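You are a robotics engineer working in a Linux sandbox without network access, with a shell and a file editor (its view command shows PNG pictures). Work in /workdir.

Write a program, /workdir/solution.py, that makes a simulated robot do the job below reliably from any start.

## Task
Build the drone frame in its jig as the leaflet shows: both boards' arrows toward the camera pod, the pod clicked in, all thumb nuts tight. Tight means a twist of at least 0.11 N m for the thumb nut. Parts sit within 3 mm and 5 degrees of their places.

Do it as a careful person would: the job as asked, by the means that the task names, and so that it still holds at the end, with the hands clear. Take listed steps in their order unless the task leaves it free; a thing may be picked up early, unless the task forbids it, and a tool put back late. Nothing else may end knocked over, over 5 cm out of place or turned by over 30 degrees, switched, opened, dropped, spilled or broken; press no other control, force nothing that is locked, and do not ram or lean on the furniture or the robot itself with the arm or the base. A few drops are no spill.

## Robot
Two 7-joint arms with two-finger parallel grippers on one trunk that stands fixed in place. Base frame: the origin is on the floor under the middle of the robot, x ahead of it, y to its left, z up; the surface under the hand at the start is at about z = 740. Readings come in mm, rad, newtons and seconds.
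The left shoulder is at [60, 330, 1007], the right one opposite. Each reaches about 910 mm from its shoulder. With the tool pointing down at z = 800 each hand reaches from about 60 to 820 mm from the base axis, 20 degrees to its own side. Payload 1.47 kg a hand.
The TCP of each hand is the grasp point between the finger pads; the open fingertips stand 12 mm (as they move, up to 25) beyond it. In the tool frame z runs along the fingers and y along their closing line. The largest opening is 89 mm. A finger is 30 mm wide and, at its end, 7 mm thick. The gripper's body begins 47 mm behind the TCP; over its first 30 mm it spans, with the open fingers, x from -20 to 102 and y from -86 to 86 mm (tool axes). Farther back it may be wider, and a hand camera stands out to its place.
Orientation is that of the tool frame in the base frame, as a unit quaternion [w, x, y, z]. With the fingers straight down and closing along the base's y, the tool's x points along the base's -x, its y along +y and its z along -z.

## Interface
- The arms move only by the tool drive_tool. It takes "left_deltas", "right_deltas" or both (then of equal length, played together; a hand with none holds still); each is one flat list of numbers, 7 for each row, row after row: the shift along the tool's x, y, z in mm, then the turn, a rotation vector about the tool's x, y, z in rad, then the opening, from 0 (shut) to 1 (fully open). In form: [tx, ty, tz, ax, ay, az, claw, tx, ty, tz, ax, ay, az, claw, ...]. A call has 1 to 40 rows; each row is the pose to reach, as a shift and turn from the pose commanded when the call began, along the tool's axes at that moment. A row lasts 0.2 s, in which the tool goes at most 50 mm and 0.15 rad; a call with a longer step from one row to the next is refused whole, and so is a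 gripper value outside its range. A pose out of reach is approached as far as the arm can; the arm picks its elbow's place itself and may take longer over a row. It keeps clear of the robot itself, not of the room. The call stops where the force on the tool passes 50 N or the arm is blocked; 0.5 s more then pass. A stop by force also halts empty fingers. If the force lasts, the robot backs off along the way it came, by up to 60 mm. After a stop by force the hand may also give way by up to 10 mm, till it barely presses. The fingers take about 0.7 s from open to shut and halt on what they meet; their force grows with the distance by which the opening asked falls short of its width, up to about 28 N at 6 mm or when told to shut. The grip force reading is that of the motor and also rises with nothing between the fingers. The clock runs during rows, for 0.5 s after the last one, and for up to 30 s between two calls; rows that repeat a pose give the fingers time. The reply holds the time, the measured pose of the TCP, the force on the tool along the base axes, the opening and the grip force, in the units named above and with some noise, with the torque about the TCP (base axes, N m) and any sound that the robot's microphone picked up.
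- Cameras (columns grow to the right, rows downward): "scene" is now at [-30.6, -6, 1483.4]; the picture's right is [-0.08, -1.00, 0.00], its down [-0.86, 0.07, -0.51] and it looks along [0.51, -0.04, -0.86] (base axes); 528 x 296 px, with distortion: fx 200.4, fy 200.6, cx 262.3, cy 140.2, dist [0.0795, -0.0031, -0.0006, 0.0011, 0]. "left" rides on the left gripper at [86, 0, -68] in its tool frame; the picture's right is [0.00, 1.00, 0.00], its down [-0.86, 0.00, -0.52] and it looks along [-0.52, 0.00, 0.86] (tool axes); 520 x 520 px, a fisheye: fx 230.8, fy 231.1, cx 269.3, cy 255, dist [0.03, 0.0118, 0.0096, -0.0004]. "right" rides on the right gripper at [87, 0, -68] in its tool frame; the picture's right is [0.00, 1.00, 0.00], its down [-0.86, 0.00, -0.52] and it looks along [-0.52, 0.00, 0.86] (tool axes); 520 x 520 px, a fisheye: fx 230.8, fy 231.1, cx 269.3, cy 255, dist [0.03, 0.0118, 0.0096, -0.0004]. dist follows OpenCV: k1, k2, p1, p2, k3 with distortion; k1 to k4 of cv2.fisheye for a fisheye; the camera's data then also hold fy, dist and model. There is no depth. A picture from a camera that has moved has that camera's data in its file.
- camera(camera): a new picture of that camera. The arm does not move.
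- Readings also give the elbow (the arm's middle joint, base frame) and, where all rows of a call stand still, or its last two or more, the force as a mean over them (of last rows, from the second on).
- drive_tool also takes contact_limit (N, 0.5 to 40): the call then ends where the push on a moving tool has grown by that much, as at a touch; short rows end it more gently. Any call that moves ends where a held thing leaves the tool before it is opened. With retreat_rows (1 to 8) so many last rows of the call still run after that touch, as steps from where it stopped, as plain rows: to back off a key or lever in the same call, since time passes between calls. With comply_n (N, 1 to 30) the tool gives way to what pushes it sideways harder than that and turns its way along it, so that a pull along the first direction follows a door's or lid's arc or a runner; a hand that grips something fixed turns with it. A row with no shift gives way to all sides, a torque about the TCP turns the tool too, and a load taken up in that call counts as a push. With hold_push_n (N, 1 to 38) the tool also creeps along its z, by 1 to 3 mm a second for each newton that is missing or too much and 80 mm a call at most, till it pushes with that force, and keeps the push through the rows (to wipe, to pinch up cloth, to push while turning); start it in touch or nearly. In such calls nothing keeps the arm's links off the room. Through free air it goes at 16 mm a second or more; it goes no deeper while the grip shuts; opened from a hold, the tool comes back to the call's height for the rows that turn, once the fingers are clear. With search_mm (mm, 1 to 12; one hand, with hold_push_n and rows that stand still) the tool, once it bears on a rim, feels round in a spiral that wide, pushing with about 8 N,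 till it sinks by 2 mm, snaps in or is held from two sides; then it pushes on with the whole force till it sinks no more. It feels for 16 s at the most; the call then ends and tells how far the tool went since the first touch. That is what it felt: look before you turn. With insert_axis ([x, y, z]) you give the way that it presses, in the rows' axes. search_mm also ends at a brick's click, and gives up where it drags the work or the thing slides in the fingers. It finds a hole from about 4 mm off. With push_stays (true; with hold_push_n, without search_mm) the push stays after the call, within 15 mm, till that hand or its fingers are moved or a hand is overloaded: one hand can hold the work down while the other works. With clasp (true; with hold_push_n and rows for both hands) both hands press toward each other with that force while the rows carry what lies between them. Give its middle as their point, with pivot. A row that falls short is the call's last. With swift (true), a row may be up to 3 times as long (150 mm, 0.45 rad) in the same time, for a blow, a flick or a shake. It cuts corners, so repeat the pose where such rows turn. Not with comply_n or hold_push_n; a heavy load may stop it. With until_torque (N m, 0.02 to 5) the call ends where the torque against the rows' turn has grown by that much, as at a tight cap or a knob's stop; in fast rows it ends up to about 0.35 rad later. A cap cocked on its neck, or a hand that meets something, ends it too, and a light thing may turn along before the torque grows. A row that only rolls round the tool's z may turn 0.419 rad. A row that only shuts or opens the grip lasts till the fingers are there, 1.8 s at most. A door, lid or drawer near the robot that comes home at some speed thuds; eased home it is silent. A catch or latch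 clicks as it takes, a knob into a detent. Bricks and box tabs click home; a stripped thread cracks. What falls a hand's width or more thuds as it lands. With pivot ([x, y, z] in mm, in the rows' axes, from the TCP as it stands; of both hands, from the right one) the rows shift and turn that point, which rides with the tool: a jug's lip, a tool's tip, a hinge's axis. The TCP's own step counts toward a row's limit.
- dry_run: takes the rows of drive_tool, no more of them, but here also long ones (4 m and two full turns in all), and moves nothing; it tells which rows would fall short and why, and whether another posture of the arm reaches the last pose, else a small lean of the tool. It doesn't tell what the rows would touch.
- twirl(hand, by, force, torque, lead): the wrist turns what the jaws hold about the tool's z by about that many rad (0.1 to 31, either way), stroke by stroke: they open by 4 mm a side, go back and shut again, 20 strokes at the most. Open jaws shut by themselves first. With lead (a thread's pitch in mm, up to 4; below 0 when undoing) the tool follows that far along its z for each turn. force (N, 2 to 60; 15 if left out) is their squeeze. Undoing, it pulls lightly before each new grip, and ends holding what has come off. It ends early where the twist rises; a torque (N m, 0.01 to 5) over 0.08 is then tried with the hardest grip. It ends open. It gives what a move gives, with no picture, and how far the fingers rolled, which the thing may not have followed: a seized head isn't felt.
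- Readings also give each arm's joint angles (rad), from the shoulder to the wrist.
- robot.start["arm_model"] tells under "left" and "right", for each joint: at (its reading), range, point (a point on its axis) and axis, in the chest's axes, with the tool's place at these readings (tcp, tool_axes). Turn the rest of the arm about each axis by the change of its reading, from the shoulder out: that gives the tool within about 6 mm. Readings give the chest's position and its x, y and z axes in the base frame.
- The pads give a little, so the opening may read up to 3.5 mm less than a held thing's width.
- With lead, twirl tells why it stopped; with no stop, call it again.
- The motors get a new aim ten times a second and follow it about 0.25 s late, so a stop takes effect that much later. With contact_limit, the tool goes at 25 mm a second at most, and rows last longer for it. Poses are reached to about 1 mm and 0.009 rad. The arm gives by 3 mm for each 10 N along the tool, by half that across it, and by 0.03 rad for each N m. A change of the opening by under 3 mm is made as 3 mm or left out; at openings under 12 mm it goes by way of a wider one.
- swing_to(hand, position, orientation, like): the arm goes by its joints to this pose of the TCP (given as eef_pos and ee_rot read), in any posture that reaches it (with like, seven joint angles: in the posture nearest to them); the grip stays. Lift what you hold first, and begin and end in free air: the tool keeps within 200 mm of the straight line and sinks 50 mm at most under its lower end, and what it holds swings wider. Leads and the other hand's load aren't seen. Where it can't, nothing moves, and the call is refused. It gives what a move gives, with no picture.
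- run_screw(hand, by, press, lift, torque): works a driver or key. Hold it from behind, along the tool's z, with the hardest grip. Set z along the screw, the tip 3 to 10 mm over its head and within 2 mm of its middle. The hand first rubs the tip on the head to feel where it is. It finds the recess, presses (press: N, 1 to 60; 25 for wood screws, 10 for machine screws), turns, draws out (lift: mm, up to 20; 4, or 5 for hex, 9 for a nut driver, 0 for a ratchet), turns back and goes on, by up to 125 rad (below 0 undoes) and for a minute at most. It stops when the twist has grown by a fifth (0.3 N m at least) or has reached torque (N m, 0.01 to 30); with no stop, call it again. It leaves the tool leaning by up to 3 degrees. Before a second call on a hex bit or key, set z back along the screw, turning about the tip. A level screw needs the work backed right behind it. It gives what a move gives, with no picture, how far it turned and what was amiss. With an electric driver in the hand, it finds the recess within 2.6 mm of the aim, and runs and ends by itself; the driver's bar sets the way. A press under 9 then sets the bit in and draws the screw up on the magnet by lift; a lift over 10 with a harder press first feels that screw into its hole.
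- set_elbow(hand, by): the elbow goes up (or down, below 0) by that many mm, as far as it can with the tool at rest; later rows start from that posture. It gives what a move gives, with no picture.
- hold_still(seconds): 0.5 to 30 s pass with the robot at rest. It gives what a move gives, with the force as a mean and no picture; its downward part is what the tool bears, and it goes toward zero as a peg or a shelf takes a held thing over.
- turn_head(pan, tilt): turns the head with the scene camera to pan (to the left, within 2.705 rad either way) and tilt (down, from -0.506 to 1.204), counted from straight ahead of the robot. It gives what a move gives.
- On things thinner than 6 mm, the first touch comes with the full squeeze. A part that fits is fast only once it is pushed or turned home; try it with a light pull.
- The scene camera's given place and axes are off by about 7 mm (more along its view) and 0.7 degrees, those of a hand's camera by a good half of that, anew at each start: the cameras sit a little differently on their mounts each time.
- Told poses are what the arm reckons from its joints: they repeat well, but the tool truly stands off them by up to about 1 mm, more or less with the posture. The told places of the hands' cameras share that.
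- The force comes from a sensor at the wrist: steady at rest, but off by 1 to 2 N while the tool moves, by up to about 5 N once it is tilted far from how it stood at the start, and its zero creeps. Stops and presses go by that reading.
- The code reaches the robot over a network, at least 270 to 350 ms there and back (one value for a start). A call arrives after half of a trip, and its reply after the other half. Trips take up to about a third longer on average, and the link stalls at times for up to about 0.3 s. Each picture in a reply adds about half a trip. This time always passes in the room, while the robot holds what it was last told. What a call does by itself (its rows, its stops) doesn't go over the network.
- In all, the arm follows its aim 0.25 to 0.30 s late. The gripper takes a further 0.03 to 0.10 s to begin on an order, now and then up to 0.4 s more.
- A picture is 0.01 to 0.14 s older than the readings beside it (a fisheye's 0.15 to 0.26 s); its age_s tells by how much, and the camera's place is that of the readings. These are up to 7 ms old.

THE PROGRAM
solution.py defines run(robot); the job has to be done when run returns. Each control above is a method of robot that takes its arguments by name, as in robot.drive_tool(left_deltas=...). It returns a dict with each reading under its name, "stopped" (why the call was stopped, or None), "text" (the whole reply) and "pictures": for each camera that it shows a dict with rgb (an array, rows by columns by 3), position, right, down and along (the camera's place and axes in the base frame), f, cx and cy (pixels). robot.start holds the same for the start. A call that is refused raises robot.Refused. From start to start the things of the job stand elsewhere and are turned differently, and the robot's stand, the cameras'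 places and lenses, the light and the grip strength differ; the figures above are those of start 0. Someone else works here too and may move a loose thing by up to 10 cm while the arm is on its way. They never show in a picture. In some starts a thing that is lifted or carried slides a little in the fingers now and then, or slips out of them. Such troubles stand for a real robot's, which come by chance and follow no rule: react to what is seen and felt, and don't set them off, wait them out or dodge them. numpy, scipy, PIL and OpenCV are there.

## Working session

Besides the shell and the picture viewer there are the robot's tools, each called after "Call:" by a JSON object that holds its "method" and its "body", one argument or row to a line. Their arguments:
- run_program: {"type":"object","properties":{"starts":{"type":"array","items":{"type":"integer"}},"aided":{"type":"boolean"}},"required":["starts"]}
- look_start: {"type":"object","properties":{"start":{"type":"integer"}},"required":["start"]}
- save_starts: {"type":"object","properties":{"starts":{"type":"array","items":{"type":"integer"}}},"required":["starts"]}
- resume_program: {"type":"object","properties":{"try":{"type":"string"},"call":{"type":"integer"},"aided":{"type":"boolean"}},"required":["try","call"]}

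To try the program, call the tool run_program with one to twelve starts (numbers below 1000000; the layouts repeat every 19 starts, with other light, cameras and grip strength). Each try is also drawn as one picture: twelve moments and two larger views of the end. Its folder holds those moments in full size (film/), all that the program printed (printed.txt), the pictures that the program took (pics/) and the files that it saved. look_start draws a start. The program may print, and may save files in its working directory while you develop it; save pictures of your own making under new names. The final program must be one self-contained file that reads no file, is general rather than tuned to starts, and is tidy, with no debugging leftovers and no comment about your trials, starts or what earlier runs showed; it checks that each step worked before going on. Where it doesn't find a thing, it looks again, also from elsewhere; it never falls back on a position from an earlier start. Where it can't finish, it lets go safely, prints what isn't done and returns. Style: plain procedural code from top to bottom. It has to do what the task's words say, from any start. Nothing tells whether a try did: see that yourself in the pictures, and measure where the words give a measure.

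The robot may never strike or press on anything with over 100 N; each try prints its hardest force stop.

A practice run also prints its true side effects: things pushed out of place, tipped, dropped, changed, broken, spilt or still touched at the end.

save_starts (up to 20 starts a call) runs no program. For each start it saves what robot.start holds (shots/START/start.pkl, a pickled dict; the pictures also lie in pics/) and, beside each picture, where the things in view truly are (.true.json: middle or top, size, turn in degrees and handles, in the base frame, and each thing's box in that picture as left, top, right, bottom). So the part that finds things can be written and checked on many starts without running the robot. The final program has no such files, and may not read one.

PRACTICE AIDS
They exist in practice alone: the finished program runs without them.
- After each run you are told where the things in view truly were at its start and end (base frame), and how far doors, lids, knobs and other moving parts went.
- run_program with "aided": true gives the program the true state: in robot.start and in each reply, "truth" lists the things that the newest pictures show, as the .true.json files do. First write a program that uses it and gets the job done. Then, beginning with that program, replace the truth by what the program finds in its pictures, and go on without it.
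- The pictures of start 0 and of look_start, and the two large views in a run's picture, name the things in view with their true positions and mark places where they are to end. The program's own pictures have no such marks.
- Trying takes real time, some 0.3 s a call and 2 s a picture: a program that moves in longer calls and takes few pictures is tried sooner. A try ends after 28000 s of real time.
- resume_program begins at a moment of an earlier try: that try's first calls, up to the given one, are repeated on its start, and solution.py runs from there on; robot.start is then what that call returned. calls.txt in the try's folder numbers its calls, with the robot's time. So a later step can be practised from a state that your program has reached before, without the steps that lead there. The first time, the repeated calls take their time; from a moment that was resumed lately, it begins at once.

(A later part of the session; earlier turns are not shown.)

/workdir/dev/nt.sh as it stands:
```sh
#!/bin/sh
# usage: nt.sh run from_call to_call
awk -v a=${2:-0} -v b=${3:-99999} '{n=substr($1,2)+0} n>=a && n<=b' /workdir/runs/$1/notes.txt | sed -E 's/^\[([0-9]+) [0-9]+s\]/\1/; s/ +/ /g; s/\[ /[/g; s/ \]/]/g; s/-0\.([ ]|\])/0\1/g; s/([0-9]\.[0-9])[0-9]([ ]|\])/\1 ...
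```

```bash
cd /workdir/dev; for s in 0 1 3 5; do echo "== $s"; sh nt.sh 029_start$s 40 9999 220 | tail -40; done; cat exp.py
```

```text
== 0
46 frame [-0.0 -0.0 -0.0] (0.7 3093)
63 take thumb nut right (406.1 -342.0 746.2 | 60.0 t0.0) x 0 yaw 0 lean 0 cost 0.7 rest
66 seen (406.4 -341.7 745.5 | 60.0 t0.0) 1.0 54 1.0
68 touched, tips 6.2 [-0.4 0.1 1.] feel 0.0
70 shut 15.5 [0. -0.1 0.9] tips 6.16
76 not arrived right (563.8 -108.5 865.0 | 53.6 t0.0) (563.8 -110.0 863.2 | 53.7 t0.3) [2.9 -0.4 -2.4 1.8 -0.3 0.9 -0.3]
80 LAID thumb nut False [599.4 -60.2 752.5] ([632.0, 20.0, 745.0] 127.0 0) ['(404.9 -145.3 740.7 | -0.0 t0.0)', '(632.7 18.8 741.6 | -0.0 t0.0)', '(420.0 -277.2 746.2 | -0.0 t0.0)', '(254.6 -241.6 740.5 | -0.0 t0.0)']
84 take thumb nut right (632.7 18.8 741.6 | -15.0 t0.0) x 0 yaw 0 lean 0 cost 0.1 rest
85 not arrived right (632.7 18.8 804.0 | 165.0 t0.0) (635.2 10.4 864.5 | 164.8 t0.3) [3.0 -1.3 -1.6 1.0 -1.3 1.6 -1.8]
88 seen (632.7 19.0 741.2 | -15.0 t0.0) 1.0 54 1.0
91 shut 15.5 [0. -0.1 0.2] tips 1.65
100 LAID thumb nut False [599.4 -60.2 752.5] ([596.0, -67.0, 747.0] -68.0 90) ['(404.9 -145.3 740.7 | -0.0 t0.0)', '(601.8 -65.4 749.4 | -65.2 t90.0)', '(420.0 -277.2 746.2 | -0.0 t0.0)', '(254.6 -241.6 740.5 | -0.0 t0.0
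108 take thumb nut left (601.8 -65.4 749.4 | -65.2 t90.0) x 0 yaw 90 lean 6 cost 1.2 rest
111 seen (601.4 -65.1 747.3 | -67.6 t90.0) 1.0 53 0.95
114 shut 14.3 [0.1 -0.2 -0.3] tips 2.98
123 LAID thumb nut True [599.4 59.7 752.5] ([602.0, 61.0, 745.0] 38.0 0) ['(404.9 -145.3 740.7 | -0.0 t0.0)', '(601.7 60.5 741.5 | 0.0 t0.0)', '(420.0 -277.2 746.2 | -0.0 t0.0)', '(254.6 -241.6 740.5 | -0.0 t0.0)']
127 take thumb nut left (601.7 60.5 741.5 | 60.0 t0.0) x 0 yaw 0 lean 0 cost 1.1 
130 seen (601.9 60.5 740.9 | 60.0 t0.0) 1.0 53 1.0
133 shut 14.3 [-0.1 0.1 -0.5] tips 1.23
137 in hand [0.1 0.0 0.1 0 0.0 0] 0.9 g 28.0
137 frame [0.4 0.0 -0.0] (0.7 418)
140 in hand [0.0 0.0 0.0 0. 0.0 0.] 1.0 g 28.0
142 down [0.3 0.0 1.5] [-0.5 0.8 2.7] 
146 frame [0.8 -0.1 -0.0] (0.7 509)
146 seated [-0.2 0.1 1.4 -0.0 0.0 0] 0.99
147 mounted ([463.0, -33.0, 802.0] 68.0 0)
150 frame [0.1 -0.2 0.0] (0.8 544)
150 nut 2 left [0.2 -0.2 0.] (1.0 53)
163 False [0.0, 0.0, np.float64(22.0), 0.0] ([462.0, -34.0, 800.0] -112.0 0)
166 frame [-0.9 0.5 0.0] (0.8 543)
166 nut 2 left [0.2 -0.4 0.] (0.9 53)
171 pulled [0. 0.2 -1.1] 15.5 ([462.0, -34.0, 812.0] -112.0 1)
== 1
46 frame [-0.1 -0.0 0.0] (0.7 3143)
63 take thumb nut right (359.4 -356.0 740.1 | 60.0 t0.0) x 0 yaw 0 lean 0 cost 0.7 rest
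66 seen (359.2 -356.3 739.3 | 60.0 t0.0) 1.0 54 1.0
68 touched, tips 11.5 [-1.2 0. 2.4] feel 0.0
68 NOT TAKEN thumb nut
73 take thumb nut right (496.9 -308.2 745.1 | 75.0 t0.0) x 0 yaw 0 lean 0 cost 0.0 rest
76 seen (496.7 -308.1 743.6 | 75.0 t0.0) 1.0 54 1.0
79 shut 15.6 [0.2 0. 0.1] tips 2.76
88 LAID thumb nut True [700.0 -159.3 752.3] ([707.0, -151.0, 747.0] -127.0 90) ['(702.7 -147.7 749.2 | 50.6 t90.0)', '(520.1 -547.1 738.1 | 0.0 t0.0)', '(359.4 -356.0 740.1 | -0.0 t0.0)']
92 take thumb nut right (702.7 -147.7 749.2 | 50.6 t90.0) x 0 yaw 90 lean 6 cost 0.3 rest
95 seen (702.2 -147.9 745.8 | 53.6 t90.0) 1.0 41 0.95
98 shut 14.8 [-0.3 -0.3 0.6] tips 3.57
107 LAID thumb nut True [700.0 -159.3 752.3] ([699.0, -154.0, 745.0] -169.0 0) ['(699.0 -154.7 741.3 | -0.0 t0.0)', '(520.1 -547.1 738.1 | 0.0 t0.0)', '(359.4 -356.0 740.1 | -0.0 t0.0)']
111 frame [-0.8 0.0 -0.5] (0.7 678)
114 take thumb nut right (699.0 -154.7 741.3 | -90.0 t0.0) x 0 yaw 0 lean 0 cost 1.0 
117 seen (698.8 -154.6 739.5 | -90.0 t0.0) 1.0 54 1.0
120 shut 15.6 [0.1 0.1 0.1] tips 1.28
124 in hand [-0.2 -0.0 0.0 0 0.0 0.] 1.0 g 27.9
124 frame [-0.7 0.3 -0.4] (0.6 437)
127 in hand [-0.2 0. 0.0 0. 0.0 0] 1.0 g 28.3
129 down [0.8 0 4.8] [-1.7 -1.5 8.] 
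130 search [2.7 -2.5 -0.1] [-0.5 1.4 7.9] None
134 frame [-1.4 1.0 1.2] (0.4 462)
134 seated [0.0 0.7 0.5 -0.0 0.0 0.] 0.31
135 not arrived right (512.3 -104.5 865.0 | -88.6 t0.1) (510.5 -106.0 859.3 | -87.9 t0.1) [0.6 0.2 -0.1 2.0 0.0 0.8 1.9]
138 frame [-1.6 0.5 2.0] (0.5 611)
138 seated [-1.8 -1.6 0.7 0.2 -0.1 0.] 0.99
139 mounted ([566.0, -134.0, 803.0] 16.0 3)
142 frame [-2.7 0.6 2.0] (0.6 566)
142 nut 2 right [2.4 -0.8 0.] (1.0 53)
155 False [0.0, 0.0, np.float64(22.0), 0.0] ([567.0, -133.0, 801.0] -139.0 2)
158 frame [-1.2 -0.5 1.2] (0.2 574)
158 nut 2 right [4.1 -1.3 0.] (0.9 54)
163 pulled [-0.2 0.1 -0.9] 15.6 ([566.0, -133.0, 813.0] -139.0 2)
== 3
46 frame [-0.0 -0.0 0.0] (0.8 3104)
63 take thumb nut right (476.4 -231.9 745.6 | 75.0 t0.0) x 0 yaw 0 lean 0 cost 0.7 rest
66 seen (476.2 -231.8 745.1 | 75.0 t0.0) 1.0 54 0.94
68 touched, tips 5.9 [-0.4 -0.2 1.] feel 0.0
70 shut 14.7 [-0.2 0.3 1.1] tips 6.08
79 LAID thumb nut True [649.5 -109.8 752.2] ([663.0, -93.0, 747.0] 113.0 90) ['(667.8 -90.0 750.0 | -67.7 t90.0)', '(420.5 -271.9 745.3 | -0.0 t0.0)', '(444.5 -338.0 745.1 | 0.0 t0.0)', '(294.6 -340.3 740.7 | -0.0 t0.0)'
86 take thumb nut left (667.8 -90.0 750.0 | -67.7 t90.0) x 0 yaw 90 lean 6 cost 12.7 rest
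87 not arrived left (651.0 -91.4 805.7 | -156.2 t16.1) (648.9 -91.4 804.8 | -156.2 t16.2) [0.9 0.9 -0.4 1.2 0.5 0.7 -2.4]
90 seen (666.3 -90.7 752.4 | -66.8 t90.0) 0.0 50 0.84
90 NOT TAKEN thumb nut
98 take thumb nut right (420.5 -271.9 745.3 | -150.0 t0.0) x 0 yaw 0 lean 0 cost 0.7 rest
101 seen (419.8 -272.4 744.7 | -150.0 t0.0) 1.0 54 0.94
104 shut 15.2 [-0.3 0. 0.2] tips 1.47
113 LAID thumb nut True [649.5 -109.8 752.2] ([653.0, -116.0, 745.0] 71.0 180) ['(653.0 -115.1 740.3 | -0.0 t0.0)', '(636.0 -23.9 748.3 | -150.0 t90.0)', '(294.1 -340.5 739.9 | -0.0 t0.0)', '(443.9 -339.1 744.6 | -0.0 t0
117 frame [1.4 -0.1 -0.1] (0.7 683)
120 take thumb nut right (653.0 -115.1 740.3 | -30.0 t0.0) x 0 yaw 0 lean 0 cost 1.0 
123 seen (653.0 -115.0 737.8 | -30.0 t0.0) 0.8 54 1.0
126 shut 15.7 [-0.3 0.3 -0.1] tips 3.34
130 in hand [-0.8 -0.1 1.7 0.0 -14.1 0] 0.7 g 27.5
130 frame [1.5 -0.1 -0.0] (0.7 477)
133 in hand [1.7 0.1 -2.7 -0.0 10.0 0] 0.7 g 27.6
136 in hand [-0.0 -0.0 -0.0 0. 0 0] 0.7 g 27.8
138 down [-0.1 -0.5 -0.2] [-0.2 0.6 0.] 
142 frame [1.2 -0.2 -0.0] (0.6 521)
142 seated [0.0 -0.1 0 0.0 0. 0.] 0.28
145 frame [1.0 -0.6 -0.0] (0.8 619)
145 seated [-0.0 0.2 0.0 -0.0 -0.0 0] 0.15
148 frame [1.3 0.2 -0.2] (0.6 568)
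148 seated [-0.0 -0.5 0.1 0.0 -0.0 0] 0.14
148 UNSEATED (563.1 -52.4 864.8 | -90.1 t0.3) None
221 mounted ([513.0, -83.0, 758.0] -144.0 180)
224 frame [1.3 -0.4 -0.0] (0.8 610)
224 nut 2 right [-0.1 -0.2 0.] (0.0 54)
227 frame [1.3 -0.2 0] (0.8 555)
227 nut 2 right [-0.0 0.1 0.] (0.0 53)
230 frame [1.1 -0.2 0.0] (0.8 591)
230 nut 2 right [-0.3 0.1 0.] (0.0 54)
233 frame [1.5 -0.3 -0.0] (0.7 551)
233 nut 2 right [-1.0 -0.0 0.] (0.0 51)
== 5
46 frame [-0.0 -0.0 0.0] (0.8 3190)
63 take thumb nut right (521.4 -432.0 740.2 | 45.0 t0.0) x 0 yaw 0 lean 0 cost 0.7 rest
66 seen (521.7 -432.0 740.4 | 45.0 t0.0) 1.0 54 0.96
69 shut 14.8 [-0.2 0.1 0.3] tips 1.4
78 LAID thumb nut True [469.9 -149.2 752.1] ([488.0, -147.0, 747.0] -68.0 90) ['(569.2 -215.7 746.4 | 0.0 t0.0)', '(481.2 -149.8 745.7 | 114.1 t90.0)', '(589.5 -430.3 739.9 | -0.0 t0.0)', '(705.0 -434.9 738.9 | -0.0 t0.0
85 take thumb nut left (481.2 -149.8 745.7 | 114.1 t90.0) x 0 yaw 90 lean 6 cost 6.0 rest
88 seen (482.0 -149.2 747.0 | 113.3 t90.0) 1.0 41 1.0
91 shut 14.8 [0. 0.3 0.2] tips 2.44
100 LAID thumb nut True [469.9 50.7 752.1] ([480.0, 46.0, 745.0] 42.0 0) ['(479.8 46.3 742.8 | 0.0 t0.0)', '(570.5 -215.6 745.1 | 0.0 t0.0)', '(589.5 -430.3 739.9 | -0.0 t0.0)', '(705.0 -434.9 738.9 | -0.0 t0.0)']
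107 take thumb nut right (570.5 -215.6 745.1 | -165.0 t0.0) x 0 yaw 0 lean 0 cost 0.7 rest
110 seen (569.0 -216.0 744.9 | -165.0 t0.0) 0.9 54 0.96
112 touched, tips 6.4 [0. -0.2 0.9] feel 0.0
114 shut 14.8 [0.2 0.6 0.9] tips 6.47
123 LAID thumb nut True [469.9 -149.2 752.1] ([481.0, -135.0, 747.0] -40.0 90) ['(484.3 -129.6 749.7 | -38.7 t90.0)', '(477.4 47.3 739.9 | 0.0 t0.0)', '(590.0 -431.8 739.6 | -0.0 t0.0)', '(705.0 -434.9 738.9 | -0.0 t0.0)
127 take thumb nut right (484.3 -129.6 749.7 | -38.7 t90.0) x 0 yaw 90 lean 11 cost 20.6 rest
130 seen (484.1 -130.2 747.6 | -37.7 t90.0) 0.9 53 0.72
133 shut 14.4 [0.1 0.3 0.3] tips 3.95
143 frame [0.0 0.5 0.1] (0.7 684)
146 take thumb nut right (457.9 -49.2 739.7 | 135.0 t0.0) x 0 yaw 0 lean 0 cost 1.3 
149 seen (458.2 -49.1 740.4 | 135.0 t0.0) 1.0 54 0.75
152 shut 15.6 [0.1 0. 0.4] tips 1.24
156 in hand [0.0 0.0 0.0 -0.0 0.0 0] 0.9 g 28.3
156 frame [0.3 0.5 0.1] (0.6 431)
159 in hand [-0.2 0.1 0.2 0 0.1 0.] 1.0 g 28.1
161 down [0.2 0.7 0.7] [0.3 0. 2.1] 
165 frame [0.6 0.2 0.3] (0.7 535)
165 seated [0.2 0.1 0.8 0 0. 0.] 0.97
166 mounted ([663.0, -82.0, 802.0] -37.0 0)
169 frame [0.4 0.0 0.4] (0.9 577)
169 nut 2 right [0.6 -0.0 0.] (1.0 53)
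182 False [0.0, 0.0, np.float64(22.0), 0.0] ([664.0, -82.0, 800.0] 143.0 0)
185 frame [0.2 -0.8 0.5] (0.9 577)
185 nut 2 right [0.6 -0.0 0.] (1.0 53)
190 pulled [0.1 0.2 -0.8] 15.6 ([665.0, -82.0, 811.0] 143.0 0)


def setup(robot):
    begin(robot)
    STATE["jig"] = find_jig()
    for hand in HANDS[::-1]:
        use(hand)
        views = study_jig(hand)
        STATE["frame"] = STATE["jig"]
        find_frame(views)
        survey(hand, 0)
    return np.random.default_rng(int(abs(robot.start['left_eef_pos'][0] * 10 + robot.start['right_eef_pos'][1] * 7)))


def truths(kind, hand):
    r = STATE['robot'].camera(camera=hand)
    return [(x['centre'], x['yaw'], x['tilt']) for x in r.get('truth', []) if x.get('name') == kind]


def lay_down(kind, part, rng, slot):
    """Takes an upright part and lays it on its side on the table."""
    saved = GRIPS[kind]
    if kind == 'motor arm':
        GRIPS[kind] = [g for g in saved if g['x'] > 100 and abs(np.cos(g['yaw'])) < 0.1]
    ways = grasps(kind, part, obstacles(part))
    GRIPS[kind] = saved
    if not ways:
        note('NO WAY', kind)
        return False
    plan = dict(ways[0], seat=None, loose=part); hand = plan['hand']
    use(hand); fly(hand, viewpoint(hand, plan['tool'], 0), OPEN); plan['view'] = look(hand)
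    if not take(plan):
        note('NOT TAKEN', kind)
        STATE['held'] = None; rise(hand)
        return False
    place = STATE['jig'][:3, 3] + [slot[0], SIDE[hand] * slot[1], 0]
    heading = bearing(hand, place) + np.pi + rng.uniform(-0.5, 0.5)
    tool = tool_at(place, heading, -(64 if kind != 'thumb nut' else 68) * DEG)
    low = min(carry(tool @ plan['held'], CLOUDS[kind])[:, 2].min() - 2 * (kind == 'motor arm'), lowest_tip(tool, plan['grip']['widths'][0]))
    tool = shifted(tool, (0, 0, TABLE + 2 - low))
    ok = fly(hand, shifted(tool, (0, 0, 20)))
    touch_down(hand, tool, 5)
    go(hand, STATE[hand]['aim'], plan['grip']['widths'][1] + 10, rest=2)
    STATE['held'] = None
    rise(hand)
    STATE['toppled'].add(kind)
    fly(hand, viewpoint(hand, tool_at(place, heading), 0), OPEN)
    update(kind, [look(hand)])
    note('LAID', kind, ok, place, min(truths(kind, hand), key=lambda t: apart(t[0], place), default=None), [pp(p) for p in STATE['loose'][kind]])
    return True



def run(robot):
    rng = setup(robot)
    kind = 'thumb nut'
    STATE['turned'] = [0.0] * 4
    slot = (170, 60) if STATE['jig'][0, 3] < 560 else (-160, 100)
    part = min(STATE['loose'][kind], key=lambda p: plan_for(kind, p, KIT[kind]['seats'][0])['cost'] if plan_for(kind, p, KIT[kind]['seats'][0]) else 99)
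    place = STATE['jig'][:3, 3] + [slot[0], -slot[1], 0]
    for trial in range(3):
        lay_down(kind, part, rng, slot)
        t = min(truths(kind, 'right'), key=lambda t: apart(t[0], place), default=None)
        part = min(STATE['loose'][kind], key=lambda p: apart(p[:3, 3], place))
        if t is None or t[2] > 170:
            break
    STATE['loose'][kind] = [part]
    real = globals()['next_task']
    def nearest(kind):
        STATE['loose'][kind].sort(key=lambda p: apart(p[:3, 3], place))
        part = STATE['loose'][kind][0]
        seat = KIT[kind]['seats'][2]
        plan = plan_for(kind, part, seat)
        return plan and (plan, part, seat)
    globals()['next_task'] = nearest
    for attempt in range(4):
        if missing(kind) == 4:
            mount_one(kind, attempt)
    seat = (STATE['frame'] @ KIT[kind]['seats'][2])[:3, 3]
    def true():
        return min(truths(kind, 'right'), key=lambda t: apart(t[0], seat), default=None)
    note('mounted', true())
    note(turn_nut(2, 22.0, 0.1), STATE['turned'], true())
    hand = reach_nut(2)
    go(hand, STATE[hand]['aim'], 0.0)
    go(hand, shifted(STATE[hand]['aim'], (0, 0, 12)), step=3, rest=2)
    note('pulled', force_on(hand), width_of(hand), true())
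```

```bash
cd /workdir/dev; ls ../ | head -80; cat t36.py; cat nt.sh; wc -l s[0-9]_*.py
```

```text
dev
pics
runs
shots
solution.py
start0
tmp
tools_montage.py
tools_truth.py
import lib as L, lg, numpy as np, sys, viz, cv2
log,views=lg.load(L,'/workdir/runs/'+sys.argv[1])
ims=[np.clip(views[int(n)]['rgb'],0,255).astype(np.uint8)[:,:,::-1] for n in sys.argv[2:]]
viz.sheet([cv2.resize(i[60:440,70:450],None,fx=1.6,fy=1.6,interpolation=cv2.INTER_CUBIC) for i in ims],3,'/workdir/tmp/a.png')
#!/bin/sh
# usage: nt.sh run from_call to_call
awk -v a=${2:-0} -v b=${3:-99999} '{n=substr($1,2)+0} n>=a && n<=b' /workdir/runs/$1/notes.txt | sed -E 's/^\[([0-9]+) [0-9]+s\]/\1/; s/ +/ /g; s/\[ /[/g; s/ \]/]/g; s/-0\.([ ]|\])/0\1/g; s/([0-9]\.[0-9])[0-9]([ ]|\])/\1\2/g' | grep -v "survey\|calibrate" | cut -c1-${4:-170}
   89 s1_head.py
  215 s2_shapes.py
  231 s3_vision.py
  230 s4_motion.py
  107 s5_jig.py
  232 s6_parts.py
  186 s7_plan.py
  307 s8_work.py
  183 s9_run.py
 1780 total
```

```bash
cd /workdir/dev; cat s1_head.py s2_shapes.py s3_vision.py
```

```text
"""Builds the drone frame in its jig, in the order of the leaflet.

Lengths are mm, angles rad, poses 4 x 4 matrices in the base frame. A part's own frame has its
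origin on its underside, z up; the jig's has its origin in the middle of the bottom plate's top
face, with x toward the pod.
"""
import cv2
import numpy as np
from scipy import ndimage
from scipy.spatial.transform import Rotation

HANDS = ("left", "right")
SIDE = {"left": 1.0, "right": -1.0}
DEG = np.pi / 180

STATE = {}


# ---------------------------------------------------------------- poses

def frame(place=(0, 0, 0), yaw=0.0):
    pose = np.eye(4)
    pose[:2, :2] = [[np.cos(yaw), -np.sin(yaw)], [np.sin(yaw), np.cos(yaw)]]
    pose[:3, 3] = place
    return pose


def twist(step):
    """The pose made by a shift and a rotation vector, given as six numbers."""
    pose = frame(step[:3])
    pose[:3, :3] = Rotation.from_rotvec(np.array(step[3:6], float)).as_matrix()
    return pose


def untwist(pose):
    return np.r_[pose[:3, 3], Rotation.from_matrix(pose[:3, :3]).as_rotvec()]


def inverse(pose):
    back = np.eye(4)
    back[:3, :3] = pose[:3, :3].T
    back[:3, 3] = -pose[:3, :3].T @ pose[:3, 3]
    return back


def carry(pose, points):
    return np.asarray(points, float) @ pose[:3, :3].T + pose[:3, 3]


def shifted(pose, shift):
    return frame(shift) @ pose


def yaw_of(pose):
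    return np.arctan2(pose[1, 0], pose[0, 0])


def tilt_of(pose):
    return np.arccos(min(1.0, abs(pose[2, 2])))


def on_side(pose):
    return pose[2, 2] < np.cos(50 * DEG)


def rolled(angle):
    return twist([0, 0, 0, angle, 0, 0])


def wrap(angle):
    return (angle + np.pi) % (2 * np.pi) - np.pi


def unit(vectors):
    vectors = np.asarray(vectors, float)
    return vectors / (np.linalg.norm(vectors, axis=-1, keepdims=True) + 1e-12)


def apart(a, b):
    """The level distance between two places."""
    return np.hypot(a[0] - b[0], a[1] - b[1])


FLIP = np.diag([-1.0, 1.0, -1.0, 1.0])


def tool_at(place, yaw, pitch=0.0):
    """The tool pointing down with its camera looking toward yaw; pitch leans the fingers that way."""
    return frame(place, yaw) @ twist([0, 0, 0, 0, -pitch, 0]) @ FLIP


# ---------------------------------------------------------------- shapes of the kit

# What an edge is told by: either of two weightings of red, green and blue that give more inside than outside.
LIGHT, DARK, YELLOW = (0.33, 0.33, 0.33), (-0.33, -0.33, -0.33), (0.5, 0.5, -1.0)
TONES = {
    "any": [LIGHT, DARK], "dark": [DARK] * 2, "light": [LIGHT] * 2, "yellow": [YELLOW] * 2, "gold": [YELLOW, LIGHT],
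    "blue": [(-1.0, 0.0, 1.0)] * 2, "orange": [(1.0, -0.3, -0.7)] * 2, "purple": [(0.4, -1.0, 0.6)] * 2,
    "red": [(1.0, -0.6, -0.4)] * 2,
}
OUTER, INNER = 47.0, 21.57      # how far the long and the short bolts stand from the middle
DIAGONALS = np.pi / 4 + np.arange(4) * np.pi / 2


def polar(radius, angle):
    return np.stack([radius * np.cos(angle), radius * np.sin(angle)], -1)


def circle(radius, centre=(0, 0), count=32):
    return polar(radius, np.arange(count) * 2 * np.pi / count) + centre


def box(x0, x1, y0, y1):
    return np.array([[x0, y0], [x1, y0], [x1, y1], [x0, y1]], float)


def mirrored(half):
    """The closed outline whose half at y > 0 is given from front to rear."""
    half = np.array(half, float)
    return np.vstack([half, half[::-1] * [1, -1]])


def at_height(points, z):
    return np.c_[points, np.full(len(points), float(z))]


def turned(points, angle):
    return carry(frame(yaw=angle), at_height(points, 0))[:, :2]


def rim(outline, z, tone, depth=0.0, step=2.0, margin=0.0):
    """Points along a level outline (anticlockwise) that tops a wall of this depth."""
    ends = np.roll(outline, -1, 0)
    lengths = np.linalg.norm(ends - outline, axis=1)
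    total = np.r_[0, np.cumsum(lengths)]
    count = max(10, int(total[-1] / step))
    along = (np.arange(count) + 0.5) * total[-1] / count
    side = np.searchsorted(total, along) - 1
    keep = (along - total[side] >= margin) & (total[side + 1] - along >= margin)
    along, side = along[keep], side[keep]
    way = unit(ends - outline)[side]
    points = outline[side] + way * (along - total[side])[:, None]
    return {"point": at_height(points, z), "way": at_height(way, 0), "depth": depth, "tone": tone}


def drum(radius, z0, z1, centre=(0, 0)):
    return np.vstack([at_height(circle(radius, centre), z) for z in (z0, z1)])


def brick(x0, x1, y0, y1, z0, z1):
    return np.vstack([at_height(box(x0, x1, y0, y1), z) for z in (z0, z1)])


def lobe(angle, start, end):
    """The outline of the ear of a plate round a long bolt, between two points on its flanks."""
    arc = polar(9.0, np.linspace(-np.pi / 2, np.pi / 2, 13)) + [OUTER, 0]
    return turned(np.vstack([[start, -9], arc, [end, 9]]), angle)


def corner(x, y, radius, start):
    return polar(radius, start + np.linspace(0, np.pi / 2, 5)) + [x, y]


def jig_shape():
    pads = [rim(turned(box(120, 150, -15, 15), a), 0, "blue", step=3, margin=2) for a in DIAGONALS]
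    return {"rims": pads, "solids": []}


def bottom_shape():
    half = np.vstack([corner(103, 16, 5, 0), lobe(DIAGONALS[0], 38.7, 26.4), lobe(DIAGONALS[1], 26.4, 38.7),
                      corner(-75, 16, 5, np.pi / 2)])
    outline = rim(mirrored(half), 0, "any", depth=3.0)
    free = (outline["point"][:, 0] > -53) & (outline["point"][:, 0] < 57)
    outline.update(point=outline["point"][free], way=outline["way"][free])
    clips = [brick(47.1, 50.2, -8, 8, 1.7, 3.1), brick(103.6, 106.7, -8.8, 8.8, 1.8, 4.5),
             brick(58.1, 91.9, 18.15, 21.2, 2.6, 5.5), brick(58.1, 91.9, -21.2, -18.15, 2.6, 5.5)]
    bolts = [drum(size, 0, top, polar(radius, a)) for a in DIAGONALS for size, top, radius in ((2, 50.3, OUTER), (1.5, 30.5, INNER))]
    return {"rims": [outline], "solids": [(clip, "orange") for clip in clips] + [(bolt, "light") for bolt in bolts]}


def arm_shape():
    """The origin lies at the inner hole, x runs out to the motor."""
    outline = rim(mirrored([(104, 6.4), (50, 6.6), (35, 7.5), (-4, 7.5), (-10.8, 0.01)]), 6, "any", depth=6.0, step=1.5)
    free = outline["point"][:, 0] < 98
    outline.update(point=outline["point"][free], way=outline["way"][free])
    holes = [rim(circle(1.75), 6, "any", step=1), rim(circle(2.25, (OUTER - INNER, 0)), 6, "any", step=1)]
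    return {"rims": [outline] + holes, "solids": [(drum(14.3, 13, 22.5, (113.43, 0)), "red")]}


def middle_shape():
    outline = np.vstack([lobe(a, 26.4, 26.4) for a in DIAGONALS])
    holes = [rim(circle(size, polar(radius, a)), 3, "any", step=1) for a in DIAGONALS for size, radius in ((2.25, OUTER), (1.75, INNER))]
    return {"rims": [rim(outline, 3, "any", depth=3.0)] + holes, "solids": []}


def top_shape():
    half = np.vstack([lobe(DIAGONALS[0], 33.4, 26.4), lobe(DIAGONALS[1], 26.4, 38.7), corner(-74, 15, 6, np.pi / 2)])
    holes = [rim(circle(2.25, polar(OUTER, a)), 3, "any", step=1) for a in DIAGONALS]
    return {"rims": [rim(mirrored(half), 3, "any", depth=3.0)] + holes, "solids": []}


def board_shape(ring_tone, arrow, chip, chip_tone, z):
    rims = [rim(mirrored(arrow), z, "light", step=1.2, margin=0.8), rim(box(-chip, chip, -chip, chip), z, chip_tone, margin=1)]
    rims += [rim(circle(1.85, polar(INNER, a)), 8, "dark", step=0.9) for a in DIAGONALS]
    return {"rims": rims, "solids": [(drum(3.6, 5, 8, polar(INNER, a)), ring_tone) for a in DIAGONALS]}


def pod_shape():
    half = np.array([(-28.2, 18.3, 4.9), (-26.9, 17.9, 12.9), (20.9, 17.2, 1.3), (26.6, 14, 2.7), (27.4, 8.8, -2.5), (28.6, 10.6, 3.6),
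                     (29.7, 7, 4.1), (-23.9, 16.9, 21.1), (-20.2, 16.4, 28.7), (5.8, 11.8, 41.8), (13.3, 15.6, 33.9),
                     (14.6, 11, 35.9), (8.9, 16.3, 35), (7.3, 10, 42.8), (-16.3, 10.1, 33.7)])
    return {"rims": [], "solids": [(np.vstack([half, half * [1, -1, 1]]), "orange")]}


SHAPES = {
    "jig": jig_shape(),
    "bottom plate": bottom_shape(),
    "motor arm": arm_shape(),
    "middle plate": middle_shape(),
    "speed controller": board_shape("blue", [(9.4, 0.01), (0, 7.4), (0, 2.8), (-9, 2.8)], 11.5, "red", 7.5),
    "flight controller": board_shape("yellow", [(7, 0.01), (0, 5.7), (0, 2.1), (-6.8, 2.1)], 7.5, "dark", 6.5),
    "camera pod": pod_shape(),
    "spacer": {"rims": [rim(circle(2.3), 28, "dark", step=1)],
               "solids": [(drum(4.85, 0, 28), "purple"), (drum(5.25, 8, 20), "purple")]},
    "top plate": top_shape(),
    "thumb nut": {"rims": [rim(circle(2.0), 10.5, "dark", step=1)], "solids": [(drum(7.6, 1.5, 10.5), "gold")]},
}


# The parts in the order of the leaflet.
#   seats: their places on the frame; turns: their symmetry; entry: the height at which they meet bolts or clips;
#   floor: the fingertips' least height at the seat; middle, size: where they are in their own frame and how far they
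#   extend; tall: whether they stand in a hand's way; doubt: how far off a rough pose may be; slight: the roll and
#   pitch in degrees that pass for level; sure: how well their edges must agree with the pictures
FLAT = dict(turns=1, entry=51, middle=(0, 0, 3), tall=False, doubt=(4, 4, 6, 0.03, 0.03, 0.08), slight=(3, 3), sure=0.62)
ROUND = dict(turns=24, entry=51, size=9, tall=True, doubt=(4, 4, 1.5, 0.02, 0.02, 0), slight=(5, 5), sure=0.58)
KIT = {
    "motor arm": dict(FLAT, seats=[frame((*polar(INNER, a), 0), a) for a in DIAGONALS], floor=-2.5, middle=(60, 0, 3),
                      size=50, tall=True, doubt=(5, 5, 6, 0.1, 0.1, 0.05), slight=(9, 2)),
    "middle plate": dict(FLAT, seats=[frame((0, 0, 6))], turns=4, floor=0, size=40, sure=0.66),
    "speed controller": dict(FLAT, seats=[frame((0, 0, 9))], entry=31.5, floor=9, size=22),
    "flight controller": dict(FLAT, seats=[frame((0, 0, 17))], entry=31.5, floor=17, size=20),
    "camera pod": dict(FLAT, seats=[frame((73.8, 0, 1.5))], entry=6, floor=6, middle=(0, 0, 18), size=25, tall=True,
                       doubt=(8, 8, 4, 0.05, 0.05, 0.3)),
    "spacer": dict(ROUND, seats=[frame((*polar(OUTER, a), 9)) for a in DIAGONALS], floor=25, middle=(0, 0, 14)),
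    "top plate": dict(FLAT, seats=[frame((0, 0, 37))], floor=26, size=50, sure=0.76),
    "thumb nut": dict(ROUND, seats=[frame((*polar(OUTER, a), 43.6)) for a in DIAGONALS], floor=43, middle=(0, 0, 6)),
}


def grips(places, yaws, tips, widths, steepest=32, firm=True):
    """Ways to take a part: at these places along its x, the first the best, from these sides and with several leans.

    tips is the fingertips' height over its underside, wanted and at most; widths are that of the part, and the openings
    to take it and to let it go. Only a firm grip will do for putting it on the frame.
    """
    return [{"x": x, "yaw": yaw * DEG, "lean": lean * DEG, "tips": tips, "widths": widths, "firm": firm,
             "cost": (lean / 11) ** 2 + abs(x - places[0]) / 8, "lying": False, "base": frame(), "settle": frame()}
            for x in places for yaw in yaws for lean in (0, -6, 6, -11, 11, -16, 16, -21, 21, -26, -32) if abs(lean) <= steepest]


def righting_grips(kind, centre, radius, leans, slant, tips, widths, sides=(0, 180)):
    """Ways to take a part that lies on its side by the drum round centre, and to set it down at a slant from which it rights itself.

    base is the frame on the part, z up, that the grip refers to; settle leads from the part as it is held to how it will stand.
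    """
    middle, found = frame(KIT[kind]["middle"]), []
    if KIT[kind]["turns"] > 1:
        cases = [(end, 0.0, 0) for end in (frame(), middle @ FLIP @ inverse(middle))]
    else:
        cases = [(frame(), side * DEG, further) for side in sides for further in (0, 18, 36, -22)]
    for end, side, further in cases:
        base = end @ frame(centre, side) @ rolled(-(90 + further) * DEG) @ frame((0, 0, -radius))
        foot = frame((centre[0], 0, 0), side) @ frame((0, -radius, 0))
        settle = end @ foot @ rolled(-(slant + further) * DEG) @ inverse(foot)
        found += [dict(grip, lying=True, base=base, settle=settle, cost=abs(grip["lean"] / DEG - leans[0]) / 5 + abs(further) / 6)
                  for grip in grips((0,), (90,), tips, widths, firm=False) if round(grip["lean"] / DEG) in leans]
    return found


def shifting_grips(kind, radius, widths):
    """Ways to take a round part by its ends and lay it down again, for when it lies too close to something to be righted."""
    base = frame(KIT[kind]["middle"]) @ rolled(-np.pi / 2) @ frame((0, 0, -radius))
    return [dict(grip, lying=True, base=base, settle=base, cost=grip["cost"] + 20)
            for grip in grips((0, -11, 11), (0, 180), (0.3, 3), widths, steepest=0, firm=False)]


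GRIPS = {
    "motor arm": (grips((72, 80, 60, 46), (0, 180), (0.3, 3), (13.6, 26, 22))
                  + grips((30, 14), (0, 180), (0.3, 3), (15.0, 27, 23), firm=False)
                  + grips((113.43,), range(0, 360, 30), (9, 15), (28.6, 44, 40), firm=False)
                  + righting_grips("motor arm", (113.43, 0, 25), 14.5, (16, 21, 11, 6, 0, -6), 25, (4, 11), (28.6, 44, 44))),
    "middle plate": grips((0,), (0,), (-4, 1.5), (56.1, 66, 64)),
    "speed controller": grips((0,), (0, 180), (-5, 2), (41.2, 54, 50)),
    "flight controller": grips((0,), (0, 90, 180, 270), (-5, 2), (37.8, 52, 48)),
    "camera pod": (grips((-3,), (0, 180), (12, 19), (32.9, 50, 46))
                   + righting_grips("camera pod", (0.7, 0, 15), 17.5, (11, 16, 6, 0), 25, (6, 13), (57.5, 72, 70))
                   + righting_grips("camera pod", (0, 0, 15), 24, (6, 11, 0, -6), 30, (10, 16), (34.2, 50, 46), (90, 270))),
    "spacer": (grips((0, -8, 8), (0,), (12, 19), (10.8, 26, 20)) + shifting_grips("spacer", 5.25, (28.0, 40, 38))
               + righting_grips("spacer", (0, 0, 17), 5.25, (16, 21), 9, (0.3, 3), (10.8, 22, 26))),
    "top plate": grips((0,), (0, 180), (-5, 1.5), (56.1, 66, 64)),
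    "thumb nut": (grips((0, -10.5, 10.5), (0,), (1.5, 6.5), (15.5, 28, 24), steepest=16) + shifting_grips("thumb nut", 7.5, (10.5, 24, 22))
                  + righting_grips("thumb nut", (0, 0, 13.5), 7.5, (6, 0, 11), 28, (1.5, 4.5), (15.5, 26, 28))),
}


# ---------------------------------------------------------------- pictures

MOUNT = np.eye(4)               # a hand's camera in its tool frame, as it is told
MOUNT[:3, :3] = [[0, -0.8563, -0.5165], [1, 0, 0], [0, -0.5165, 0.8563]]
MOUNT[:3, :3] = Rotation.from_matrix(MOUNT[:3, :3]).as_matrix()
MOUNT[:3, 3] = [86.55, 0, -68.0]


def tip_depth(width):
    """How far the fingertips stand beyond the TCP at this opening."""
    return np.interp(width, [0, 14, 27, 40, 54, 70, 89], [24.4, 24.9, 24.9, 24.0, 22.0, 18.3, 12.0])


def make_view(picture, hand, place, width):
    """A picture with its colours balanced on the white body of the gripper, and its camera."""
    rgb = np.asarray(picture["rgb"], np.float32)
    rows, columns = rgb.shape[:2]
    white = np.median(rgb[int(0.88 * rows):int(0.95 * rows), int(0.4 * columns):int(0.6 * columns)], (0, 1)) + 1
    rgb = rgb * (white.mean() / white)
    level = np.percentile(rgb[int(0.15 * rows):int(0.6 * rows):4, int(0.2 * columns):int(0.8 * columns):4], 70)
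    tool = frame(place)
    axes = Rotation.from_matrix(np.array([picture["right"], picture["down"], picture["along"]]).T).as_matrix()
    tool[:3, :3] = axes @ MOUNT[:3, :3].T
    return {"rgb": (rgb * (180 / max(level, 20))).astype(np.float32), "hand": hand, "width": width,
            "tool": tool, "eye": tool @ STATE[hand]["mount"],
            "f": np.array([picture["f"], picture.get("fy", picture["f"])]),
            "centre": np.array([picture["cx"], picture["cy"]]), "dist": np.array(picture["dist"], float)}


def lens(view, seen):
    """Pixels of points given in the camera's own axes."""
    off_axis = np.hypot(seen[..., 0], seen[..., 1]) + 1e-9
    angle = np.arctan2(off_axis, seen[..., 2])
    bent = angle * np.polyval(np.r_[view["dist"][::-1], 1], angle * angle)
    return seen[..., :2] * (bent / off_axis)[..., None] * view["f"] + view["centre"]


def project(view, points):
    return lens(view, carry(inverse(view["eye"]), points))


def rays(view, pixels):
    flat = (np.asarray(pixels, float) - view["centre"]) / view["f"]
    bent = np.linalg.norm(flat, axis=-1) + 1e-9
    angle = bent
    for _ in range(10):
        angle = bent / np.polyval(np.r_[view["dist"][::-1], 1], angle * angle)
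    seen = np.concatenate([flat * (np.sin(angle) / bent)[..., None], np.cos(angle)[..., None]], -1)
    return seen @ view["eye"][:3, :3].T


def on_level(view, pixels, z):
    way, origin = rays(view, pixels), view["eye"][:3, 3]
    return origin + way * ((z - origin[2]) / np.minimum(way[..., 2], -1e-3))[..., None]


def sample(image, pixels, method=cv2.INTER_CUBIC):
    pixels = np.asarray(pixels, np.float32)
    return cv2.remap(image, pixels[..., 0], pixels[..., 1], method)


def gripper_boxes(width):
    tip, half = tip_depth(width), width / 2
    boxes = [((-25, -110, -200), (46, 110, -44))]
    for sign in (1, -1):
        for x, y0, y1, z0, z1 in ((16, -0.3, 8.5, -44, tip - 1), (16, 0, 13, -44, tip - 17), (20, 2, 42, -60, tip - 38)):
            ys = sorted((sign * (half + y0), sign * (half + y1)))
            boxes.append(((-x, ys[0], z0), (x, ys[1], z1)))
    return np.array(boxes, float)


def in_sight(view, points, backdrop=False):
    """Which points are in the picture and not behind the gripper; with backdrop, nor in front of it."""
    to_tool = inverse(view["tool"])
    origin = carry(to_tool, view["eye"][:3, 3])
    way = carry(to_tool, points) - origin
    way = np.where(np.abs(way) < 1e-6, 1e-6, way)
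    seen = np.linalg.norm(project(view, points) - np.array(view["rgb"].shape[1::-1]) / 2, axis=-1) < 0.485 * len(view["rgb"])
    for low, high in gripper_boxes(view["width"]):
        first, second = (low - origin) / way, (high - origin) / way
        enter, leave = np.minimum(first, second).max(-1), np.maximum(first, second).min(-1)
        seen &= ~((enter < leave) & (leave > 0) & ((enter < 1.01) | backdrop))
    return seen


def covered(view, parts):
    """The view with a map of how high these parts, given by kind and pose, stand at each of its pixels."""
    cover = np.zeros(view["rgb"].shape[:2], np.float32)
    pieces = [carry(pose, corners) for kind, pose in parts for corners, _ in SHAPES[kind]["solids"]]
    pieces += [carry(pose, np.vstack([line["point"] for line in SHAPES[kind]["rims"]])) for kind, pose in parts if SHAPES[kind]["rims"]]
    for points in sorted(pieces, key=lambda points: points[:, 2].max()):
        cv2.fillConvexPoly(cover, cv2.convexHull(np.round(project(view, points)).astype(np.int32)), float(points[:, 2].max()))
    return dict(view, cover=cv2.dilate(cover, np.ones((7, 7))))


def top_view(view, centre, size, scale):
    """The picture laid out on a level square round centre: its colours, and the place of each pixel."""
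    steps = (np.arange(int(size / scale)) - (int(size / scale) - 1) / 2) * scale
    places = np.stack(np.broadcast_arrays(centre[0] + steps[None], centre[1] + steps[:, None], centre[2]), -1)
    return sample(view["rgb"], project(view, places)), places


# ---------------------------------------------------------------- fitting a shape to edges

def inside(hull, points):
    """How far 2D points lie within a convex anticlockwise outline."""
    way = unit(np.roll(hull, -1, 0) - hull)
    offset = points[:, None] - hull
    return (way[:, 0] * offset[..., 1] - way[:, 1] * offset[..., 0]).min(1)


def shape_edges(shape, eye):
    """The edges of a shape as seen from eye, in its own frame: points, directions, outward normals, tones."""
    pieces, hulls = [], []
    for line in shape["rims"]:
        point, out, above = line["point"], np.cross(line["way"], [0, 0, 1.0]), eye[2] - line["point"][0, 2]
        facing = np.sum(out * (eye - point), 1) > 0
        if line["depth"]:
            for drop, seen in ((0, facing != (above > 0)), (line["depth"], facing == (above > -line["depth"]))):
                pieces.append((point[seen] - [0, 0, drop], line["way"][seen], out[seen], line["tone"], None))
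        elif above > 0.2 * np.linalg.norm(eye - point[0]):
            pieces.append((point, line["way"], out, line["tone"], None))
    for number, (corners, tone) in enumerate(shape["solids"]):
        middle = corners.mean(0)
        ahead = unit(middle - eye)
        across = unit(np.cross(ahead, [0.31, 0.57, 0.76]))
        axes = np.array([across, np.cross(ahead, across), ahead])
        seen = (corners - eye) @ axes.T
        flat = seen[:, :2] / seen[:, 2:] * np.linalg.norm(middle - eye)
        order = cv2.convexHull(flat.astype(np.float32), returnPoints=False)[:, 0]
        hulls.append((axes, np.linalg.norm(middle - eye), flat[order], middle))
        start, end = corners[order], corners[np.roll(order, -1)]
        total = np.r_[0, np.cumsum(np.linalg.norm(flat[np.roll(order, -1)] - flat[order], axis=1))]
        along = np.arange(0.5, total[-1], 1.3)
        side = np.searchsorted(total, along) - 1
        way = (end - start)[side]
        point = start[side] + way * ((along - total[side]) / np.diff(total)[side])[:, None]
        out = unit(np.cross(way, point - eye))
        out *= np.sign(np.sum(out * (point - middle), 1))[:, None]
        seen = (point[:, 2] > corners[0, 2] + 2) | (eye[2] > 0) | (not any(line["depth"] for line in shape["rims"]))
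        pieces.append((point[seen], unit(way)[seen], out[seen], tone, number))
    result = []
    for point, way, out, tone, own in pieces:
        keep = np.ones(len(point), bool)
        for number, (axes, distance, hull, middle) in enumerate(hulls):
            seen = (point - eye) @ axes.T
            if number != own and (own is not None or tone == "any"):
                keep &= inside(hull, seen[:, :2] / np.maximum(seen[:, 2:], 1) * distance) < -0.3
        result.append((point[keep], way[keep], out[keep], np.full(keep.sum(), tone, "U8")))
    return [np.concatenate(column) for column in zip(*result)]


def find_edges(view, shape, pose, reach):
    """For the visible edge points of a shape at pose: where the picture has that edge, within reach pixels."""
    point, way, out, tone = shape_edges(shape, carry(inverse(pose), view["eye"][:3, 3]))
    keep = in_sight(view, carry(pose, point), tone == "any") & in_sight(view, carry(pose, point + 1.5 * out), tone == "any")
    if "cover" in view and len(point):
        keep &= carry(pose, point)[:, 2] > sample(view["cover"], project(view, carry(pose, point))[None], cv2.INTER_NEAREST)[0]
    point, way, out, tone = point[keep], way[keep], out[keep], tone[keep]
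    pixel = project(view, carry(pose, point))
    tangent = unit(project(view, carry(pose, point + 0.1 * way)) - pixel)
    normal = tangent[:, ::-1] * [1, -1]
    normal *= np.sign(np.sum(normal * (project(view, carry(pose, point + 0.1 * out)) - pixel), 1))[:, None]
    if not len(point):
        return {"point": point, "pixel": pixel, "normal": normal, "found": np.zeros(0, bool), "tone": tone, "strength": np.zeros(0)}
    steps = np.arange(-reach - 2.5, reach + 2.6, 0.5)
    line = pixel[:, None] + steps[:, None] * normal[:, None]
    colours = sum(sample(view["rgb"], line + side * tangent[:, None]) for side in (-0.8, 0, 0.8)) / 3
    profiles = np.einsum("nsc,nkc->nsk", colours, np.array([TONES[t] for t in tone]))
    fall = np.max(-5 * ndimage.gaussian_filter1d(profiles, 1.4, axis=1, order=1, mode="nearest")[:, 4:-4], 2)
    fall *= (tone != "orange")[:, None] | (profiles[:, 8:, 0] < 0.5 * profiles[:, :-8, 0])
    steps = steps[4:-4]
    peak = (fall[:, 1:-1] >= fall[:, :-2]) & (fall[:, 1:-1] > fall[:, 2:])
    merit = np.sqrt(np.maximum(fall[:, 1:-1], 0)) * peak / (1 + (steps[1:-1] / (1.2 * reach)) ** 2)
    rows, best = np.arange(len(point)), merit.argmax(1) + 1
    before, top, after = fall[rows, best - 1], fall[rows, best], fall[rows, best + 1]
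    offset = steps[best] + np.clip(0.25 * (before - after) / np.minimum(before - 2 * top + after, -1e-6), -0.5, 0.5)
    return {"point": point, "pixel": pixel + offset[:, None] * normal, "normal": normal, "tone": tone,
            "found": (merit.max(1) > 0) & (top > 9), "strength": top}


def misfit(view, edges, pose):
    """How many pixels each edge point of a shape at pose lies off the edge found for it."""
    return np.sum((project(view, carry(pose, edges["point"])) - edges["pixel"]) * edges["normal"], 1)


def weighted_misfit(view, edges, pose):
    return misfit(view, edges, pose) * edges["found"] * np.clip(edges["strength"] / 30, 0.3, 1)


def robust_solve(residuals, start, spread, scale):
    """The numbers that make the residuals small, outliers aside, and stay near zero by their spread."""
    values, spread = np.array(start, float), np.array(spread, float)
    free = np.flatnonzero(spread > 0)
    for _ in range(4):
        now = residuals(values)
        slopes = np.stack([(residuals(values + 1e-4 * np.eye(len(values))[i]) - now) / 1e-4 for i in free], 1)
        weight = 1 / (1 + (now / scale) ** 2) ** 2 / (scale + 0.3) ** 2
        normal = slopes.T @ (slopes * weight[:, None]) + np.diag(spread[free] ** -2)
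        values[free] -= np.linalg.solve(normal, slopes.T @ (weight * now) + values[free] / spread[free] ** 2)
    return values


def agreement(views, shape, pose):
    """The share of the shape's visible edge points that lie on an edge in the pictures, and their number."""
    hits = []
    for view in views:
        edges = find_edges(view, shape, pose, 2.0)
        hits.append(edges["found"] & (np.abs(misfit(view, edges, pose)) < 0.9))
    hits = np.concatenate(hits)
    return hits.sum() / max(len(hits), 1), len(hits)


def fit(views, shape, guess, spread, reaches=(6, 4, 2.5, 1.5), axes=None):
    """The pose near guess at which the shape lies on the pictures' edges.

    spread is the doubt in the guess along and about the shape's own axes, or the given ones.
    """
    axes = twist(untwist(guess if axes is None else axes))
    rest, step = inverse(axes) @ guess, np.zeros(6)
    for reach in reaches:
        edges = [find_edges(view, shape, axes @ twist(step) @ rest, reach) for view in views]

        def residuals(values):
            pose = axes @ twist(values) @ rest
            return np.concatenate([weighted_misfit(view, found, pose) for view, found in zip(views, edges)])

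        step = robust_solve(residuals, step, spread, 0.5 * reach)
    return twist(untwist(axes @ twist(step) @ rest))
```

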